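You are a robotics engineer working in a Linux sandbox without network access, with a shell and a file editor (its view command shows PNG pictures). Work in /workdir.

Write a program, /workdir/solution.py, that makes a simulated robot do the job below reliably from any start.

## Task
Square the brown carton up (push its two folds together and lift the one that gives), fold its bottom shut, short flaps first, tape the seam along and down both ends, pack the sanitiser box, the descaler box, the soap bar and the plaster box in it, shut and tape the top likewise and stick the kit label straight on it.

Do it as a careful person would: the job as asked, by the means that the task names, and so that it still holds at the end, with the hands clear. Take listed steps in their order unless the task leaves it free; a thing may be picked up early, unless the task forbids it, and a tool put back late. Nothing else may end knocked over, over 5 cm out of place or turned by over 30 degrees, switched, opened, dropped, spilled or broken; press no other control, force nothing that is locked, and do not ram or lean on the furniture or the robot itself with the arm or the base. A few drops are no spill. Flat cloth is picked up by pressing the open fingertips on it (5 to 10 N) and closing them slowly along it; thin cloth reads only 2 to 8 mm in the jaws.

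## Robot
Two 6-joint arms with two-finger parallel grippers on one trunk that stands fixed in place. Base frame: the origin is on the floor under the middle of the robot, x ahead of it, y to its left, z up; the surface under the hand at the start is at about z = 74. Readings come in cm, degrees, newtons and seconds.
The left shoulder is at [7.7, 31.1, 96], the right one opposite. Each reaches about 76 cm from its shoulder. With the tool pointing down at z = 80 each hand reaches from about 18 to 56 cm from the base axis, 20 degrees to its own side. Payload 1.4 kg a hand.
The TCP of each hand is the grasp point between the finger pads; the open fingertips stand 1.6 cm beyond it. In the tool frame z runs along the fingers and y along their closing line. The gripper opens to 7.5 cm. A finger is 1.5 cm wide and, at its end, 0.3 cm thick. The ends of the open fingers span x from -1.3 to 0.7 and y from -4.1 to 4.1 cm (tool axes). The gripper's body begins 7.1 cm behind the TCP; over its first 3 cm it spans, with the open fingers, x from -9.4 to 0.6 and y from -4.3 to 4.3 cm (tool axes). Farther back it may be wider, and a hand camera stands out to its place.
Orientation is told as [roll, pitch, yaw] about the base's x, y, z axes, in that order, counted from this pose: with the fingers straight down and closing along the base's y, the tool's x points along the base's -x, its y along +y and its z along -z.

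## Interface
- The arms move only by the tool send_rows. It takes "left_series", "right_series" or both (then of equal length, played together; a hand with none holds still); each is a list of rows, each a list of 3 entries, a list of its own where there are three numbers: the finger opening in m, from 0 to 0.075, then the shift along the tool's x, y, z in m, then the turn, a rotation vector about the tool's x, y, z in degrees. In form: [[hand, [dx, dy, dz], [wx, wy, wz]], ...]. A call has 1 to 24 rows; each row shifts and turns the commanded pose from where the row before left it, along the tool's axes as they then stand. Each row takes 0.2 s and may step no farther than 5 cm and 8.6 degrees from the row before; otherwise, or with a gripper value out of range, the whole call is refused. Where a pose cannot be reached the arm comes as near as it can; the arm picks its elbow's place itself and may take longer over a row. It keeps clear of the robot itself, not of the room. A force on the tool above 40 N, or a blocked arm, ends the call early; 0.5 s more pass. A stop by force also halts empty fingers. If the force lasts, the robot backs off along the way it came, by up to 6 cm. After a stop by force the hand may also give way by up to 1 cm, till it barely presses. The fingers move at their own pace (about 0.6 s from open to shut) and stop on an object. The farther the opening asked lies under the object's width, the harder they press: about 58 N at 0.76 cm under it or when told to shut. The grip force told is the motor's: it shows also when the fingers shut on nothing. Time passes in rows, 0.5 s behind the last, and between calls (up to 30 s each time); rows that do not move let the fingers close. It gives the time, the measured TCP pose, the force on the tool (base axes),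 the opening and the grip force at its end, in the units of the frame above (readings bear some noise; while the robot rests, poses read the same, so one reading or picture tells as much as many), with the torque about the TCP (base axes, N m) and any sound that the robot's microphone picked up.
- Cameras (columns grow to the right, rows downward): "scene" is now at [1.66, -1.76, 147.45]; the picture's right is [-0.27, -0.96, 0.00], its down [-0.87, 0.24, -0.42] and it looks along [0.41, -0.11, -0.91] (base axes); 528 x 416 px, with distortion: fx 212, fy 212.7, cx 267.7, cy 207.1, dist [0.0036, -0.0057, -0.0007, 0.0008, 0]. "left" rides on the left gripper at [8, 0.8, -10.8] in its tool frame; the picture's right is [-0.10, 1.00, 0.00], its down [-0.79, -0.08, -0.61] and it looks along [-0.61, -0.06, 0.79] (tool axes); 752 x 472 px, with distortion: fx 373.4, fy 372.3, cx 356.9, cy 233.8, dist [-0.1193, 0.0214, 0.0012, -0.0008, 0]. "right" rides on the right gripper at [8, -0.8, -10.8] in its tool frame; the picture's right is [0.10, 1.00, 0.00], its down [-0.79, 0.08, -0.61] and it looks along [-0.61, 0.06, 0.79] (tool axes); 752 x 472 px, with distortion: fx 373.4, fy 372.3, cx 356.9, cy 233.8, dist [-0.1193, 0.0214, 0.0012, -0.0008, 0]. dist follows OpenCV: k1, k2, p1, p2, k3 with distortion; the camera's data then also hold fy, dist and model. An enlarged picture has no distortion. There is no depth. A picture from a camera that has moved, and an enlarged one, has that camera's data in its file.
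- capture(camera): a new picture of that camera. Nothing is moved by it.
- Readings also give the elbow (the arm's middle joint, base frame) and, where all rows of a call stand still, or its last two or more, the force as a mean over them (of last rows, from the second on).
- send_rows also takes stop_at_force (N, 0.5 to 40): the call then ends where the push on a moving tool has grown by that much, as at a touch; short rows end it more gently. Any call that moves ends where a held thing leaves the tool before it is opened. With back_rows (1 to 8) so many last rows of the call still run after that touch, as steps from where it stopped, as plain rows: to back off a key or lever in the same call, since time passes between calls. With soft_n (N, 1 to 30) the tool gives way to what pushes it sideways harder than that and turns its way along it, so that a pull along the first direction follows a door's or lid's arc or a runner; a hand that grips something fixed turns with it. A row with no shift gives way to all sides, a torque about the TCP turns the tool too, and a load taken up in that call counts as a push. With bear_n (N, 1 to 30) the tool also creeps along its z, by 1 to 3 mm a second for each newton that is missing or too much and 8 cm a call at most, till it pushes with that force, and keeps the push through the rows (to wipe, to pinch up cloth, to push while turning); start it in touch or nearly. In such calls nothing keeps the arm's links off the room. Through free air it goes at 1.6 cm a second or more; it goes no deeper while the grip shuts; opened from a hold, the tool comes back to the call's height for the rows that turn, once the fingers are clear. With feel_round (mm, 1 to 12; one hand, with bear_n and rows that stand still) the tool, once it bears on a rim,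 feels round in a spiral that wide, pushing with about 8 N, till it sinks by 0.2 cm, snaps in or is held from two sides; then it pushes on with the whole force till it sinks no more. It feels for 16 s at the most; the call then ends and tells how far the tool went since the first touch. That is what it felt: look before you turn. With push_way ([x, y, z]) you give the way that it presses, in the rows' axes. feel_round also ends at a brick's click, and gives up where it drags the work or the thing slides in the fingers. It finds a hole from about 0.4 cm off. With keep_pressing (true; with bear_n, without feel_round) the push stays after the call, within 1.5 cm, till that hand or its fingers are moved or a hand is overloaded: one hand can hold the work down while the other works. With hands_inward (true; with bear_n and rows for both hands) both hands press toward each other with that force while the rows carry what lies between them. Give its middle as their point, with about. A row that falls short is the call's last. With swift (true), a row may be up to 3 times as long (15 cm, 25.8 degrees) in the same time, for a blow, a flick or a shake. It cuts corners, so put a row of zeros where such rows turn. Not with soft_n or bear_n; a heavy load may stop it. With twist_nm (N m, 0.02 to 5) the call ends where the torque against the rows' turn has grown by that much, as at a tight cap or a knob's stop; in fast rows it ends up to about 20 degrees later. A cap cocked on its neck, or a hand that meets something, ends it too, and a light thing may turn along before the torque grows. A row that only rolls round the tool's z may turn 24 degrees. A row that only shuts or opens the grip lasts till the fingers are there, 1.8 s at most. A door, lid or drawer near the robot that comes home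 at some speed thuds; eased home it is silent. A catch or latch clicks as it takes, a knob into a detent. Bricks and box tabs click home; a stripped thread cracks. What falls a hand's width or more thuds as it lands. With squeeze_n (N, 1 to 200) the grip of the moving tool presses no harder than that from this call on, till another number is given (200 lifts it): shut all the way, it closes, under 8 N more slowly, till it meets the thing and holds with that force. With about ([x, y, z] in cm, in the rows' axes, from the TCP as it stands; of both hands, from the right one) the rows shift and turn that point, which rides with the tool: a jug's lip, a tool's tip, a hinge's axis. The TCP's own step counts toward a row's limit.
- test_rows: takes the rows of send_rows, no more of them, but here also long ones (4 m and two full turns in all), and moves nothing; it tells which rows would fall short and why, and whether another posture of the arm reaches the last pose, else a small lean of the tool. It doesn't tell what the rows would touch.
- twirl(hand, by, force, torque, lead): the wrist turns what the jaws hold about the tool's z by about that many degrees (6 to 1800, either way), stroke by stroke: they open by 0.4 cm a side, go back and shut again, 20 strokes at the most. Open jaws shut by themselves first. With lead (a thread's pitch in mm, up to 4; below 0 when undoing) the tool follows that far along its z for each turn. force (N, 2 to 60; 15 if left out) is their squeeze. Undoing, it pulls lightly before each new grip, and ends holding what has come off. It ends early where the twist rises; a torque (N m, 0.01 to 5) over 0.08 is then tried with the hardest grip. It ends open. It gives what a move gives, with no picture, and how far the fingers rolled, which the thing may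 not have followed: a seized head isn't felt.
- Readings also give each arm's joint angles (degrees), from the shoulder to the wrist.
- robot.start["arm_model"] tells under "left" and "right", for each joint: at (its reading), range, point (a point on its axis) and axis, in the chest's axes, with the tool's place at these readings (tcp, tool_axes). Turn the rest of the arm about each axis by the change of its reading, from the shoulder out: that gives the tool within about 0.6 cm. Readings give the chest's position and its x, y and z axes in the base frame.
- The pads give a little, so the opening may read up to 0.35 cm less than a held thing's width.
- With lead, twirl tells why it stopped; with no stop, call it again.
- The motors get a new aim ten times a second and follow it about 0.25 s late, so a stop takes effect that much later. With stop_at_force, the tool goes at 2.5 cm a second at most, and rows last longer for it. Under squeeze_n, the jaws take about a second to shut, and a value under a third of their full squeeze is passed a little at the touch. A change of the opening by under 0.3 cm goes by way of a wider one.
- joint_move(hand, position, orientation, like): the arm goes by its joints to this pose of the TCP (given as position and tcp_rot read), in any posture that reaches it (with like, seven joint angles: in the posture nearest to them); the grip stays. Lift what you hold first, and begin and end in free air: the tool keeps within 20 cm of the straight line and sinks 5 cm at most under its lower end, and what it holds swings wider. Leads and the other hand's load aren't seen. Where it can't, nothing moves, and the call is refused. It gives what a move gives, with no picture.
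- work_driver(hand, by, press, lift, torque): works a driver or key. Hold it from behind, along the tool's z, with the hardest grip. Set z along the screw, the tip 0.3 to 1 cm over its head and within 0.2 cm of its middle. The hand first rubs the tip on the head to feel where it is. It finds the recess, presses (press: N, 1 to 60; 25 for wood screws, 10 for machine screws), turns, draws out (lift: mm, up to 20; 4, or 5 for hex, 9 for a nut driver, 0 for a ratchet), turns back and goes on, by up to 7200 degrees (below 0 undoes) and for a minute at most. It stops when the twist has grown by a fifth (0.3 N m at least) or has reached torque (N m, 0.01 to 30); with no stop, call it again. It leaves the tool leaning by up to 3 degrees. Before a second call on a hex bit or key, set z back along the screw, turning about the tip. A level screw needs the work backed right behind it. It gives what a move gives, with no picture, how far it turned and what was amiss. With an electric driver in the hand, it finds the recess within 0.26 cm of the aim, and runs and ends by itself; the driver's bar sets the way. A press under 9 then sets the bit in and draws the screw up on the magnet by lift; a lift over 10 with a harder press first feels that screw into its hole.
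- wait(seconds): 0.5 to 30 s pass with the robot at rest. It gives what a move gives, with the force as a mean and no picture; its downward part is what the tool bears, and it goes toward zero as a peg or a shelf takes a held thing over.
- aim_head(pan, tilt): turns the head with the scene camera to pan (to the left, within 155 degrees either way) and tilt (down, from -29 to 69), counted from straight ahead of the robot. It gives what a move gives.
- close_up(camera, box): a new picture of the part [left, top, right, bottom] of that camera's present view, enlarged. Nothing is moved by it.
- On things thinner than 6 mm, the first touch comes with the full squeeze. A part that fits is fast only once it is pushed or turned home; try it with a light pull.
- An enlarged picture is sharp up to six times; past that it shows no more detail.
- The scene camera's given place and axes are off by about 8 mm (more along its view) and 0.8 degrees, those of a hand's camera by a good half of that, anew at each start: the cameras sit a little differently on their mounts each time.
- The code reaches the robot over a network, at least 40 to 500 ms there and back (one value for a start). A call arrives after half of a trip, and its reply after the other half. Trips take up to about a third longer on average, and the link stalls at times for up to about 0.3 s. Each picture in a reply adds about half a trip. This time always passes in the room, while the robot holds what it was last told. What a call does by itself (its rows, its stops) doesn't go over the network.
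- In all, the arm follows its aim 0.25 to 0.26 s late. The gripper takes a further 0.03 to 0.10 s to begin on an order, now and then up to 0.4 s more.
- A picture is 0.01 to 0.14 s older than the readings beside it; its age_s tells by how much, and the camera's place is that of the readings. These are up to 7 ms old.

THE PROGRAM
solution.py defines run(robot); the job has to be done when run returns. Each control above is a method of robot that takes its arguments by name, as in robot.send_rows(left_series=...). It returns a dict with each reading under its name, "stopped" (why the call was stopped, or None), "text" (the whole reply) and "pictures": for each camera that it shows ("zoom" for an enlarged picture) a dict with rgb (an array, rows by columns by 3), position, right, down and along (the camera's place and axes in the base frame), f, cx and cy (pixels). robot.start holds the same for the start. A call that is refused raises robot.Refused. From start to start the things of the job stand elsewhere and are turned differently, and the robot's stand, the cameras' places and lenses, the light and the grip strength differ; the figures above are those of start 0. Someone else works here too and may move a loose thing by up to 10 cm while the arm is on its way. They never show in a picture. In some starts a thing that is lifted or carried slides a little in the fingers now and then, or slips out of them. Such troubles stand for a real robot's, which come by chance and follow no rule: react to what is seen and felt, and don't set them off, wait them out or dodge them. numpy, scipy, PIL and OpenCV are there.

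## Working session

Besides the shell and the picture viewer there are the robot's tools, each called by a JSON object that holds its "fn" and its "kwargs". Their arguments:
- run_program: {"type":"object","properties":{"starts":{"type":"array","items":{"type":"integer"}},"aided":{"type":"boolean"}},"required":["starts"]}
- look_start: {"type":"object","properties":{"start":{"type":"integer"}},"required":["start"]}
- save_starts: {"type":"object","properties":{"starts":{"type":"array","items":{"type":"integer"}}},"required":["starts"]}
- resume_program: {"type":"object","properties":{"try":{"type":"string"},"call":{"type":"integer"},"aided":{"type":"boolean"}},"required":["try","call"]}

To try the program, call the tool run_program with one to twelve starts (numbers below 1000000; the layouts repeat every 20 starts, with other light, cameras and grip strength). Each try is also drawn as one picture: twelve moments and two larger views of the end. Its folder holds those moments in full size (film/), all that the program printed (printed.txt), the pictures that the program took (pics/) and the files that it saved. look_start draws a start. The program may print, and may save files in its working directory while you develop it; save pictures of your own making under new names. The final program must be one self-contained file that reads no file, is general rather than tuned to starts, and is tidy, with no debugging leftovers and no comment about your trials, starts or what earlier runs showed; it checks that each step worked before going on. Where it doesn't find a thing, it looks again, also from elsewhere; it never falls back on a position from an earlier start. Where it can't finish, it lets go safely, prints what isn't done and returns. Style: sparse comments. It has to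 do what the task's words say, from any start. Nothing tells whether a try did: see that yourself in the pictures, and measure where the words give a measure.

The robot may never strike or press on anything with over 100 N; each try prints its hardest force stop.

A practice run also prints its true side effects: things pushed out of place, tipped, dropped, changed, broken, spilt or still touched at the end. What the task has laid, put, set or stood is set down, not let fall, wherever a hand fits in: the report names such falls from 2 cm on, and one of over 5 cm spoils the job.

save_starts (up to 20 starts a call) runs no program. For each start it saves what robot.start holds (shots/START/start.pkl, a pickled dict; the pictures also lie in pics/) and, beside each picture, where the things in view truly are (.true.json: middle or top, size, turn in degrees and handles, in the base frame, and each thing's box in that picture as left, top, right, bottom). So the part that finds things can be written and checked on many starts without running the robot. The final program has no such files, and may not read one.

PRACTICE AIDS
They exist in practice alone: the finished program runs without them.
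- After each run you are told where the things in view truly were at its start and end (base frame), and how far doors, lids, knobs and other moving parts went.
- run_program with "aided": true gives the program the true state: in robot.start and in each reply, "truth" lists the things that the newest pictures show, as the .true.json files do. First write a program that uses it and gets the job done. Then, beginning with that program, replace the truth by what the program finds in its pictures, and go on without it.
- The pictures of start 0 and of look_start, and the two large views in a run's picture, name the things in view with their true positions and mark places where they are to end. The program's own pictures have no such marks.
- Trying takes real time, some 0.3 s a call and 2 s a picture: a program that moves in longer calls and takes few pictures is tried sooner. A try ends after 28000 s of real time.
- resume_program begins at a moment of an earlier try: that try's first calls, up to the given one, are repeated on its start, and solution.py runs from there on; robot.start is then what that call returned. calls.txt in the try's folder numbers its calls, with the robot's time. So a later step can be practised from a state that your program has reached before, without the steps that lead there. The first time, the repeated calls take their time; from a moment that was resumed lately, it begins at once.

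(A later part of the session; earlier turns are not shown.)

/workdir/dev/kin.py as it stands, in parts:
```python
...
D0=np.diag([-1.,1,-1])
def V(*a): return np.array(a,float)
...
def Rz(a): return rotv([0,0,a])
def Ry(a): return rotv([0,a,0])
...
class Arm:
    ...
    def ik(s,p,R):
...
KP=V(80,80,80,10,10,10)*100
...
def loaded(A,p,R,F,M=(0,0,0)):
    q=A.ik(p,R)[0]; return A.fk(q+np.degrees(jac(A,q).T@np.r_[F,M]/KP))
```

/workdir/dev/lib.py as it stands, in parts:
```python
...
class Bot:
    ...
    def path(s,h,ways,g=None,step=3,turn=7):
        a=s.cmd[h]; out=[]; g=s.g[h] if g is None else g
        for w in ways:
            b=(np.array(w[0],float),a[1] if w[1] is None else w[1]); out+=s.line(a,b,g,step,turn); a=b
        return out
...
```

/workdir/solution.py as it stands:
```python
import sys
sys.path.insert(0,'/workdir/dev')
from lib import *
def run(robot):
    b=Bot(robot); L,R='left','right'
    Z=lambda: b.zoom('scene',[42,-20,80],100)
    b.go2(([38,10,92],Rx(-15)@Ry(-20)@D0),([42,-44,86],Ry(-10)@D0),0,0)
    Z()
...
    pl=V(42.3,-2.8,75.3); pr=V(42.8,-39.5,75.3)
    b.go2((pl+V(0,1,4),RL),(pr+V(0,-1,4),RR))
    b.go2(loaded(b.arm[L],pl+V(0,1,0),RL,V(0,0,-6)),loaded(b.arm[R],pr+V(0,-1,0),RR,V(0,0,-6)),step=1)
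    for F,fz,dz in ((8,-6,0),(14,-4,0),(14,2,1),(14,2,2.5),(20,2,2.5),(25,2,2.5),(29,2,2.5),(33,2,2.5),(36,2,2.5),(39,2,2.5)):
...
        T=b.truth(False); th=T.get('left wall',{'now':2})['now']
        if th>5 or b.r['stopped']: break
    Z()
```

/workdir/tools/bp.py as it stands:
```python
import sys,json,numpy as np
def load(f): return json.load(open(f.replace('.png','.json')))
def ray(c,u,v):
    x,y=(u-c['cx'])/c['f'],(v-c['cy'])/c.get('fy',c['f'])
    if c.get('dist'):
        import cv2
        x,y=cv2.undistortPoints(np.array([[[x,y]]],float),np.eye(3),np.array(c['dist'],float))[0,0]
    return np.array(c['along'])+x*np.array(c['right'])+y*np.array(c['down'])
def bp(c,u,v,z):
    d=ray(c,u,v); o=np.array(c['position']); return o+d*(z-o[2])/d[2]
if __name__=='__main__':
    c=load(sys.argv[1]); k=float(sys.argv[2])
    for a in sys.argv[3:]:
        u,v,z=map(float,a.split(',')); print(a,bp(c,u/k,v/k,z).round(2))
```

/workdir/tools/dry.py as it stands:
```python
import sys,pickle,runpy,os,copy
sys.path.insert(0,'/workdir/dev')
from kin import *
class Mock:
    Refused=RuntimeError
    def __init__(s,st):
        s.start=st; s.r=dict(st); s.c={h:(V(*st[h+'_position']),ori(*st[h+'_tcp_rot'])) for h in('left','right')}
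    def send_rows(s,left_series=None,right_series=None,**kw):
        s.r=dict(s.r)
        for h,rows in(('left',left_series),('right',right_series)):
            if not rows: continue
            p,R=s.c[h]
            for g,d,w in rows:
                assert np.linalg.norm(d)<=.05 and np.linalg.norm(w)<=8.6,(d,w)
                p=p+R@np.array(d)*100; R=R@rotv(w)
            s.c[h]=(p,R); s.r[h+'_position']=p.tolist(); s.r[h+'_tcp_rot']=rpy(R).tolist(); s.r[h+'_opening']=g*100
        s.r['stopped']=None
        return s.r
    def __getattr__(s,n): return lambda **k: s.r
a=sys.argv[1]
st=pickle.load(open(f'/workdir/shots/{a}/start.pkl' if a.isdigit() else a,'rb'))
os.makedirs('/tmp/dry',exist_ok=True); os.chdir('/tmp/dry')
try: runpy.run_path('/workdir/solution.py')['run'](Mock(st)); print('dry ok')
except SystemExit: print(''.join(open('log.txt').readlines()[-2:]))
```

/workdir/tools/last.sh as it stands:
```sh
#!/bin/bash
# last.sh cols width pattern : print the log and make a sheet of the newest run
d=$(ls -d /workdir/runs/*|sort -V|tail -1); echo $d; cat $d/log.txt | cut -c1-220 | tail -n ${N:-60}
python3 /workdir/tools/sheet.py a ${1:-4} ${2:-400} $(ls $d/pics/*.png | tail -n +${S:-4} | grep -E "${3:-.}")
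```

```bash
cd /workdir
cat >> dev/kin.py <<'E'
def gunR(az,pitch):
    er=Rz(az)@V(1,0,0); ez=V(0,0,1); c,s=np.cos(np.radians(pitch)),np.sin(np.radians(pitch))
    u=c*er-s*ez; v=s*er+c*ez
    return np.column_stack([u,v,np.cross(u,v)])
class Gun:
    def __init__(s,gam,gu=3.5,gw=0):
        s.R=Ry(-gam)@D0; s.p=V(gu-23.3,3.2,gw); s.com=V(-11.5,4.5,-.3)
    def tool(s,p,G): return p+G@s.p, G@s.R
    def of(s,p,R): G=R@s.R.T; return p-G@s.p,G
    def cmd(s,A,p,G,F=(0,0,0)):
        t,R=s.tool(p,G); W=V(0,0,4.5); F=V(*F)
        return loaded(A,t,R,W+F,np.cross(p+G@s.com-t,W)+np.cross(p-t,F))
E
cat > /tmp/t.py <<'E'
import sys; sys.path.insert(0,'/workdir/dev')
from kin import *
np.set_printoptions(precision=0,suppress=True,linewidth=170)
A=Arm('right')
for gam in (0,15,30,45):
  g=Gun(gam)
  for c in (V(38,-20,0),V(45,-20,0)):
   for top in (84.5,91.5):
    ok=[]
    for az in range(-90,91,10):
        e=Rz(az)@V(1,0,0); m=[]
        for s,z,pt in ((11.3,-4,100),(11.3,1.3,90),(0,1.3,60),(-11.3,1.3,40),(-11.3,-4,35),(-11.3,-4,60)):
            m.append(A.ik(*g.tool(c+e*s+V(0,0,top+z),gunR(az,pt)))[1])
        ok.append((min(m),az,np.array(m)))
    ok.sort(key=lambda x:-x[0]); print(gam,c,top,[(a,m) for _,a,m in ok[:3]])
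E
python3 /tmp/t.py
```

```text
0 [ 38. -20.   0.] 84.5 [(-90, array([-52., -62., -32., -12.,  -7., -32.])), (-80, array([-52., -62., -32., -12.,  -7., -32.])), (-70, array([-52., -62., -32., -12., -13., -32.]))]
0 [ 38. -20.   0.] 91.5 [(-20, array([-52., -62., -32., -12., -32., -32.])), (-40, array([-52., -62., -32., -12., -10., -32.])), (-30, array([-52., -62., -32., -12., -12., -32.]))]
0 [ 45. -20.   0.] 84.5 [(-90, array([-52., -62., -32., -12.,  -7., -32.])), (-80, array([-52., -62., -32., -12.,  -7., -32.])), (-70, array([-52., -62., -32., -12.,  -7., -32.]))]
0 [ 45. -20.   0.] 91.5 [(-30, array([-52., -62., -32., -12.,  -8., -32.])), (-20, array([-52., -62., -32., -12.,  -9., -32.])), (-90, array([-52., -62., -32., -12.,  -7., -32.]))]
15 [ 38. -20.   0.] 84.5 [(-10, array([ 0.,  8., 11.,  1.,  1., 11.])), (-40, array([-27., -25., -21., -19., -15., -33.])), (0, array([-34., -30.,   5., -11.,  13.,   4.]))]
15 [ 38. -20.   0.] 91.5 [(-10, array([-17.,  -9.,  11., -19., -11.,  11.])), (-30, array([-10., -10., -12., -15., -12., -26.])), (-20, array([ 12.,  12.,   6.,  -7., -27.,  -9.]))]
15 [ 45. -20.   0.] 84.5 [(-10, array([-16., -10.,  12.,   7.,  -8.,  12.])), (-40, array([-34., -30., -21., -14., -13., -29.])), (0, array([-36., -31.,  12.,  -2.,  15.,  12.]))]
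15 [ 45. -20.   0.] 91.5 [(-20, array([ 1.,  4.,  1., -1., -4., -8.])), (-30, array([-18., -16., -13.,  -9.,  -6., -22.])), (-10, array([-23., -17.,  12.,  11.,   6.,  12.]))]
30 [ 38. -20.   0.] 84.5 [(-10, array([ -5.,   5.,  26., -11.,  -3.,  15.])), (0, array([-26., -20.,  24., -16.,   8.,  12.])), (-20, array([ 18.,  18.,  11., -24., -31.,  -7.]))]
30 [ 38. -20.   0.] 91.5 [(-20, array([  2.,   7.,  11., -24., -31.,  -7.])), (-30, array([  6.,   5.,  -6., -34., -35., -29.])), (-10, array([-25., -18.,  26., -25., -35.,  20.]))]
30 [ 45. -20.   0.] 84.5 [(-20, array([ -5.,   7.,   8.,  -2., -11.,  -3.])), (-30, array([  1.,  -0.,  -6., -14., -12., -20.])), (-10, array([-22., -12.,  28.,  10.,  -7.,  20.]))]
30 [ 45. -20.   0.] 91.5 [(-20, array([-14.,  -8.,   8.,  -2.,  -1.,  -3.])), (-30, array([  1.,  -0.,  -6., -14., -12., -20.])), (-40, array([-12., -12., -17., -23., -19., -31.]))]
45 [ 38. -20.   0.] 84.5 [(-10, array([-19.,  -1.,  26., -22.,  -4.,  19.])), (0, array([-24., -24.,  33., -26.,  -4.,  16.])), (10, array([-28., -28.,  19., -17.,   2.,   7.]))]
45 [ 38. -20.   0.] 91.5 [(-10, array([-26., -25.,  26., -35., -28.,  22.])), (10, array([-36., -34.,   3., -35., -21., -10.])), (0, array([-30., -30.,  17., -43., -31.,   0.]))]
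45 [ 45. -20.   0.] 84.5 [(-20, array([-15.,  -9.,   8., -13., -15.,  -6.])), (-10, array([-29., -16.,  23.,  10., -18.,  20.])), (-30, array([  0.,   5.,  -6., -29., -29., -24.]))]
45 [ 45. -20.   0.] 91.5 [(-20, array([-26., -18.,   8., -13., -15.,  -6.])), (-30, array([-12., -10.,  -6., -29., -29., -24.])), (-10, array([-40., -31.,  23.,  15.,   1.,  20.]))]
```

```bash
cd /workdir; ls; cat dev/kin.py; cat dev/lib.py; cat solution.py
```

```text
dev
pics
runs
shots
solution.py
start0
tools
view
import numpy as np
from scipy.spatial.transform import Rotation as Rot
D0=np.diag([-1.,1,-1])
def V(*a): return np.array(a,float)
def rotv(v): return Rot.from_rotvec(np.asarray(v,float),degrees=True).as_matrix()
def logr(R): return Rot.from_matrix(R).as_rotvec(degrees=True)
def ori(*rpy): return Rot.from_euler('xyz',rpy,degrees=True).as_matrix()@D0
def rpy(R): return Rot.from_matrix(R@D0).as_euler('xyz',degrees=True)
def Rz(a): return rotv([0,0,a])
def Ry(a): return rotv([0,a,0])
def Rx(a): return rotv([a,0,0])
def unit(v): return np.asarray(v,float)/np.linalg.norm(v)
def wrap(a): return (a+180)%360-180
LO=V(-148,-88,2,-88,2,-118); HI=V(173,118,175,88,178,118)
L1,L2,L3,BEND=26.4,25.23,7.4,13.76
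TIP=V(4.45,0,16.63)
class Arm:
    def __init__(s,h): s.sg=1 if h=='right' else -1; s.base=V(6,-30*s.sg,96)
    def chain(s,q):
        a=np.radians(s.sg*q[0]); er=V(np.cos(a),np.sin(a),0); ez=V(0,0,1)
        d=lambda f: er*np.sin(np.radians(f))+ez*np.cos(np.radians(f))
        sh=s.base+2*er; el=sh+L1*d(q[1]); j4=el+L2*d(q[1]+q[2]-BEND); w=j4+L3*d(q[1]+q[2]+q[3])
        R=Rz(s.sg*q[0])@Ry(q[1]+q[2]+q[3]-180)@Rx(-s.sg*(q[4]-90))@Rz(-s.sg*q[5])@D0
        return sh,el,j4,w,w+R@TIP,R
    def fk(s,q): return s.chain(q)[4:]
    def ik(s,p,R):
        w=p-R@TIP-s.base; a=np.degrees(np.arctan2(w[1],w[0])); M=Rz(-a)@R@D0
        f3,x,z=Rot.from_matrix(M).as_euler('YXZ',degrees=True); f3+=180
        if f3>300: f3-=360
        r=np.hypot(w[0],w[1])-2-L3*np.sin(np.radians(f3)); h=w[2]-L3*np.cos(np.radians(f3))
        D=np.hypot(r,h); c=(D*D-L1*L1-L2*L2)/(2*L1*L2)
        e=np.arccos(np.clip(c,-1,1)); f1=np.degrees(np.arctan2(r,h)-np.arctan2(L2*np.sin(e),L1+L2*np.cos(e)))
        q3=np.degrees(e)+BEND
        q=V(s.sg*a,f1,q3,f3-f1-q3,90-s.sg*x,-s.sg*z)
        m=min((q-LO).min(),(HI-q).min(),(L1+L2-D-.5)*4)
        return q,m
def frame(z,x):
    z=unit(z); x=unit(np.asarray(x,float)-z*np.dot(x,z)); return np.column_stack([x,np.cross(z,x),z])
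KP=V(80,80,80,10,10,10)*100
def jac(A,q):
    p0,R0=A.fk(q); J=np.zeros((6,6))
    for i in range(6):
        d=q.copy(); d[i]+=.01; p,R=A.fk(d); J[:3,i]=(p-p0)/np.radians(.01); J[3:,i]=logr(R@R0.T)/.01
    return J
def loaded(A,p,R,F,M=(0,0,0)):
    q=A.ik(p,R)[0]; return A.fk(q+np.degrees(jac(A,q).T@np.r_[F,M]/KP))
def gunR(az,pitch):
    er=Rz(az)@V(1,0,0); ez=V(0,0,1); c,s=np.cos(np.radians(pitch)),np.sin(np.radians(pitch))
    u=c*er-s*ez; v=s*er+c*ez
    return np.column_stack([u,v,np.cross(u,v)])
class Gun:
    def __init__(s,gam,gu=3.5,gw=0):
        s.R=Ry(-gam)@D0; s.p=V(gu-23.3,3.2,gw); s.com=V(-11.5,4.5,-.3)
    def tool(s,p,G): return p+G@s.p, G@s.R
    def of(s,p,R): G=R@s.R.T; return p-G@s.p,G
    def cmd(s,A,p,G,F=(0,0,0)):
        t,R=s.tool(p,G); W=V(0,0,4.5); F=V(*F)
        return loaded(A,t,R,W+F,np.cross(p+G@s.com-t,W)+np.cross(p-t,F))
import numpy as np, json, cv2
from kin import *
np.set_printoptions(precision=2,suppress=True,linewidth=170)
HANDS=('left','right')
def interp(a,b,t): return a[0]+(b[0]-a[0])*t, a[1]@rotv(logr(a[1].T@b[1])*t)
class Bot:
    def __init__(s,robot):
        s.robot=robot; s.r=robot.start; s.g={h:min(.075,max(0,s.r[h+'_opening']/100)) for h in HANDS}
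        s.cmd={h:s.pose(h) for h in HANDS}; s.arm={h:Arm(h) for h in HANDS}; s.log=open('log.txt','w'); s.rec=open('rec.jsonl','w')
    def p(s,*a): print(*a,file=s.log,flush=True)
    def pose(s,h): return np.array(s.r[h+'_position'],float), ori(*s.r[h+'_tcp_rot'])
    def play(s,paths,**kw):
        n=max(len(v) for v in paths.values())
        for h,v in paths.items():
            v+= [v[-1]]*(n-len(v))
            m=[s.arm[h].ik(x[0],x[1])[1] for x in v]
            if min(m)<0:
                i=int(np.argmin(m)); s.p('UNREACH',h,i,v[i][0],rpy(v[i][1]),s.arm[h].ik(v[i][0],v[i][1])); raise SystemExit('unreachable')
        for i in range(0,n,24):
            a={}
            for h,v in paths.items():
                p0,R0=s.cmd[h]; rows=[]
                for p,R,g in v[i:i+24]:
                    rows.append([float(g),(R0.T@(p-p0)/100).tolist(),logr(R0.T@R).tolist()]); p0,R0=p,R
                a[h+'_series']=rows; s.cmd[h]=(p0,R0); s.g[h]=g
            s.r=s.robot.send_rows(**a,**kw)
            print(json.dumps({'cmd':{h:s.arm[h].ik(*s.cmd[h])[0].tolist() for h in HANDS},'path':{h:[s.arm[h].ik(x[0],x[1])[0].round(3).tolist() for x in v[i:i+24]] for h,v in paths.items()},**{k:v for k,v in s.r.items() if k not in('pictures','text','arm_model')}}),file=s.rec,flush=True)
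            if s.r['stopped']:
                for h in paths: s.show(h); s.cmd[h]=s.pose(h)
                return False
        for h in paths: s.show(h)
        return True
    def line(s,a,b,g,step=3,turn=7):
        n=int(max(np.linalg.norm(b[0]-a[0])/step,np.linalg.norm(logr(a[1].T@b[1]))/turn)-1e-6)+1
        return [(*interp(a,b,(i+1)/n),g) for i in range(n)]
    def path(s,h,ways,g=None,step=3,turn=7):
        a=s.cmd[h]; out=[]; g=s.g[h] if g is None else g
        for w in ways:
            b=(np.array(w[0],float),a[1] if w[1] is None else w[1]); out+=s.line(a,b,g,step,turn); a=b
        return out
    def go(s,h,p,R=None,g=None,step=3,**kw): return s.play({h:s.path(h,[(p,R)],g,step)},**kw)
    def by(s,h,d,**kw): return s.go(h,s.cmd[h][0]+d,**kw)
    def grip(s,h,g,n=4,**kw): return s.play({h:[(*s.cmd[h],g)]*n},**kw)
    def go2(s,L,Rr,gl=None,gr=None,step=3,**kw):
        T={'left':L,'right':Rr}; G={'left':gl,'right':gr}
        T={h:(np.array(t[0],float),s.cmd[h][1] if t[1] is None else t[1]) for h,t in T.items()}
        n=max(len(s.line(s.cmd[h],T[h],0,step)) for h in T)
        return s.play({h:[(*interp(s.cmd[h],T[h],(i+1)/n),s.g[h] if G[h] is None else G[h]) for i in range(n)] for h in T},**kw)
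    def show(s,h):
        r=s.r; s.p(h[0].upper(),r['clock'],'cmd',s.cmd[h][0].round(1),rpy(s.cmd[h][1]).round(),'err',s.pose(h)[0]-s.cmd[h][0],logr(s.pose(h)[1]@s.cmd[h][1].T).round(1),'F',r[h+'_force'],'o',r[h+'_opening'],r['stopped'] or '',[l for l in r['text'].split('\n') if 'sound' in l or 'heard' in l] or '')
    def zoom(s,cam,P,w,p=None):
        p=p or s.robot.capture(camera=cam)['pictures'][cam]
        d=np.array(P)-p['position']; z=d@p['along']
        u,v=p['cx']+p['f']*(d@p['right'])/z, p['cy']+p['f']*(d@p['down'])/z
        H,W=p['rgb'].shape[:2]; hh=w*H/W
        u=min(max(u,w),W-w); v=min(max(v,hh),H-hh)
        return s.robot.close_up(camera=cam,box=[int(u-w),int(v-hh),int(u+w),int(v+hh)])
    def truth(s,look=True,cam='scene'):
        r=s.robot.capture(camera=cam) if look else s.r
        T={t['name'].replace('brown carton','').strip() or 'C':t for t in r.get('truth') or []}
        s.T=T; c=T.get('C')
        s.p('   T',c and (c['centre'],c['yaw'],c['tilt']),' '.join(''.join(w[0] for w in n.split())+'=%.0f'%t['now'] for n,t in T.items() if 'now' in t))
        return T
import sys
sys.path.insert(0,'/workdir/dev')
from lib import *
def run(robot):
    b=Bot(robot); L,R='left','right'
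    Z=lambda: b.zoom('scene',[42,-20,80],100)
    b.go2(([38,10,92],Rx(-15)@Ry(-20)@D0),([42,-44,86],Ry(-10)@D0),0,0)
    Z()
    RL=Rx(-10)@Ry(-22)@D0; RR=Rx(14)@Ry(-10)@D0
    pl=V(42.3,-2.8,75.3); pr=V(42.8,-39.5,75.3)
    b.go2((pl+V(0,1,4),RL),(pr+V(0,-1,4),RR))
    b.go2(loaded(b.arm[L],pl+V(0,1,0),RL,V(0,0,-6)),loaded(b.arm[R],pr+V(0,-1,0),RR,V(0,0,-6)),step=1)
    for F,fz,dz in ((8,-6,0),(14,-4,0),(14,2,1),(14,2,2.5),(20,2,2.5),(25,2,2.5),(29,2,2.5),(33,2,2.5),(36,2,2.5),(39,2,2.5)):
        b.go2(loaded(b.arm[L],pl,RL,V(0,-min(F,32),-7)),loaded(b.arm[R],pr+V(0,0,dz),RR,V(0,F,fz)),step=.7)
        T=b.truth(False); th=T.get('left wall',{'now':2})['now']
        if th>5 or b.r['stopped']: break
    Z()
```

```bash
cd /workdir; cat tools/dry.py; cat tools/last.sh; cat tools/sheet.py; cat tools/bp.py; ls runs; cat shots/0/pics/*scene.true.json 2>/dev/null | head -150; ls shots/0 shots/0/pics
```

```text
import sys,pickle,runpy,os,copy
sys.path.insert(0,'/workdir/dev')
from kin import *
class Mock:
    Refused=RuntimeError
    def __init__(s,st):
        s.start=st; s.r=dict(st); s.c={h:(V(*st[h+'_position']),ori(*st[h+'_tcp_rot'])) for h in('left','right')}
    def send_rows(s,left_series=None,right_series=None,**kw):
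        s.r=dict(s.r)
        for h,rows in(('left',left_series),('right',right_series)):
            if not rows: continue
            p,R=s.c[h]
            for g,d,w in rows:
                assert np.linalg.norm(d)<=.05 and np.linalg.norm(w)<=8.6,(d,w)
                p=p+R@np.array(d)*100; R=R@rotv(w)
            s.c[h]=(p,R); s.r[h+'_position']=p.tolist(); s.r[h+'_tcp_rot']=rpy(R).tolist(); s.r[h+'_opening']=g*100
        s.r['stopped']=None
        return s.r
    def __getattr__(s,n): return lambda **k: s.r
a=sys.argv[1]
st=pickle.load(open(f'/workdir/shots/{a}/start.pkl' if a.isdigit() else a,'rb'))
os.makedirs('/tmp/dry',exist_ok=True); os.chdir('/tmp/dry')
try: runpy.run_path('/workdir/solution.py')['run'](Mock(st)); print('dry ok')
except SystemExit: print(''.join(open('log.txt').readlines()[-2:]))
#!/bin/bash
# last.sh cols width pattern : print the log and make a sheet of the newest run
d=$(ls -d /workdir/runs/*|sort -V|tail -1); echo $d; cat $d/log.txt | cut -c1-220 | tail -n ${N:-60}
python3 /workdir/tools/sheet.py a ${1:-4} ${2:-400} $(ls $d/pics/*.png | tail -n +${S:-4} | grep -E "${3:-.}")
import cv2,glob,numpy as np,sys,os
# sheet.py out cols width files...
out,cols,w=sys.argv[1],int(sys.argv[2]),int(sys.argv[3]); I=[]
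for f in sys.argv[4:]:
    im=cv2.imread(f); k=w/im.shape[1]; im=cv2.resize(im,None,fx=k,fy=k,interpolation=cv2.INTER_AREA if k<1 else cv2.INTER_CUBIC)
    cv2.putText(im,os.path.basename(f)[:-4],(4,16),0,.55,(0,255,255),1,cv2.LINE_AA); I.append(im)
h=max(i.shape[0] for i in I); S=np.zeros((h*((len(I)+cols-1)//cols),w*cols,3),np.uint8)
for n,i in enumerate(I): S[n//cols*h:n//cols*h+i.shape[0],n%cols*w:n%cols*w+i.shape[1]]=i[:,:w]
cv2.imwrite('/workdir/view/'+out+'.png',S)
import sys,json,numpy as np
def load(f): return json.load(open(f.replace('.png','.json')))
def ray(c,u,v):
    x,y=(u-c['cx'])/c['f'],(v-c['cy'])/c.get('fy',c['f'])
    if c.get('dist'):
        import cv2
        x,y=cv2.undistortPoints(np.array([[[x,y]]],float),np.eye(3),np.array(c['dist'],float))[0,0]
    return np.array(c['along'])+x*np.array(c['right'])+y*np.array(c['down'])
def bp(c,u,v,z):
    d=ray(c,u,v); o=np.array(c['position']); return o+d*(z-o[2])/d[2]
if __name__=='__main__':
    c=load(sys.argv[1]); k=float(sys.argv[2])
    for a in sys.argv[3:]:
        u,v,z=map(float,a.split(',')); print(a,bp(c,u/k,v/k,z).round(2))
002_start1
003_start0
004_start0
005_start0
006_start0
007_start0
008_start0
009_start0
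010_start0
011_start0
012_start0
013_start0
014_start0
015_start0
{"time_s": 0.0, "things": [{"name": "brown carton", "centre": [42.5, -13.9, 74.2], "size": [20.0, 10.1, 0.4], "yaw": -89.0, "tilt": 0, "foot_top_z": [74.0, 74.3]}, {"name": "sanitiser box", "centre": [44.4, 17.3, 76.6], "size": [8.2, 4.6, 3.6], "yaw": -95.0, "tilt": 0, "foot_top_z": [74.8, 78.4], "box": [174, 190, 201, 209]}, {"name": "brown carton inside", "top": [38.1, -14.0, 81.3], "size": [18.8, 12.8], "yaw": -89.0}, {"name": "descaler box", "centre": [43.9, 5.3, 76.3], "size": [7.8, 4.4, 3.0], "yaw": -90.0, "tilt": 0, "foot_top_z": [74.8, 77.8], "box": [208, 184, 233, 202]}, {"name": "soap bar", "centre": [36.0, 17.7, 76.1], "size": [7.5, 4.6, 2.6], "yaw": -95.0, "tilt": 0, "foot_top_z": [74.8, 77.4], "box": [178, 212, 202, 230]}, {"name": "plaster box", "centre": [35.5, 5.7, 76.2], "size": [7.0, 4.2, 2.8], "yaw": -90.0, "tilt": 0, "foot_top_z": [74.8, 77.6], "box": [212, 205, 235, 223]}, {"name": "kit label", "centre": [56.8, 11.8, 81.5], "size": [6.0, 9.0, 0.0], "yaw": -113.0, "tilt": 0, "foot_top_z": [81.4, 81.6], "box": [182, 151, 204, 173]}, {"name": "brown carton left bottom flap", "centre": [34.2, -11.1, 74.8], "handles": [[31.5, -13.4, 74.9]], "moves": "turns", "axis": [0.02, -1.0, 0.03], "pivot": [37.8, -11.0, 74.8], "now": 0.0, "shut_open": [90.0, 0.0], "box": [250, 193, 290, 220]}, {"name": "brown carton front bottom flap", "centre": [33.9, -14.1, 74.2], "handles": [[31.1, -10.9, 74.2]], "moves": "turns", "axis": [-0.02, 1.0, 0.0], "pivot": [37.5, -14.0, 74.2], "now": 0.0, "shut_open": [90.0, 0.0], "box": [252, 194, 305, 221]}, {"name": "brown carton left wall", "centre": [42.5, -10.9, 74.8], "moves": "turns", "axis": [-1.0, -0.02, 0.0], "pivot": [42.6, -17.9, 74.9], "now": 2.0, "shut_open":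 [90.0, 0.0], "box": [242, 173, 284, 204]}, {"name": "brown carton back bottom flap", "centre": [34.2, -28.1, 75.1], "handles": [[31.5, -31.4, 75.1]], "moves": "turns", "axis": [0.02, -1.0, 0.0], "pivot": [37.7, -28.0, 75.1], "now": 0.0, "shut_open": [90.0, 0.0], "box": [286, 180, 341, 210]}, {"name": "brown carton back wall", "centre": [42.8, -27.9, 75.1], "moves": "turns", "axis": [-1.0, -0.02, 0.0], "pivot": [43.0, -37.9, 74.9], "now": 178.0, "shut_open": [90.0, 0.0], "box": [276, 160, 333, 193]}, {"name": "brown carton left top flap", "centre": [50.7, -10.8, 74.8], "handles": [[53.4, -10.7, 74.8]], "moves": "turns", "axis": [-0.02, 1.0, -0.03], "pivot": [47.1, -10.8, 74.8], "now": 0.0, "shut_open": [90.0, 0.0], "box": [239, 159, 275, 182]}, {"name": "brown carton front top flap", "centre": [51.2, -13.8, 74.2], "handles": [[53.9, -13.7, 74.2]], "moves": "turns", "axis": [0.02, -1.0, 0.0], "pivot": [47.6, -13.8, 74.2], "now": 0.0, "shut_open": [90.0, 0.0]}, {"name": "brown carton back top flap", "centre": [51.4, -27.8, 75.1], "handles": [[54.1, -27.7, 75.1]], "moves": "turns", "axis": [-0.02, 1.0, 0.0], "pivot": [47.9, -27.8, 75.1], "now": 0.0, "shut_open": [90.0, 0.0], "box": [272, 147, 322, 171]}, {"name": "stores board", "centre": [40.0, 11.5, 74.4], "size": [24.0, 17.0, 0.8], "yaw": -93.0, "tilt": 0, "foot_top_z": [74.0, 74.8], "box": [173, 183, 243, 237]}]}shots/0:
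pics
start.pkl

shots/0/pics:
000_left.json
000_left.png
000_left.true.json
000_right.json
000_right.png
000_right.true.json
000_scene.json
000_scene.png
000_scene.true.json
```

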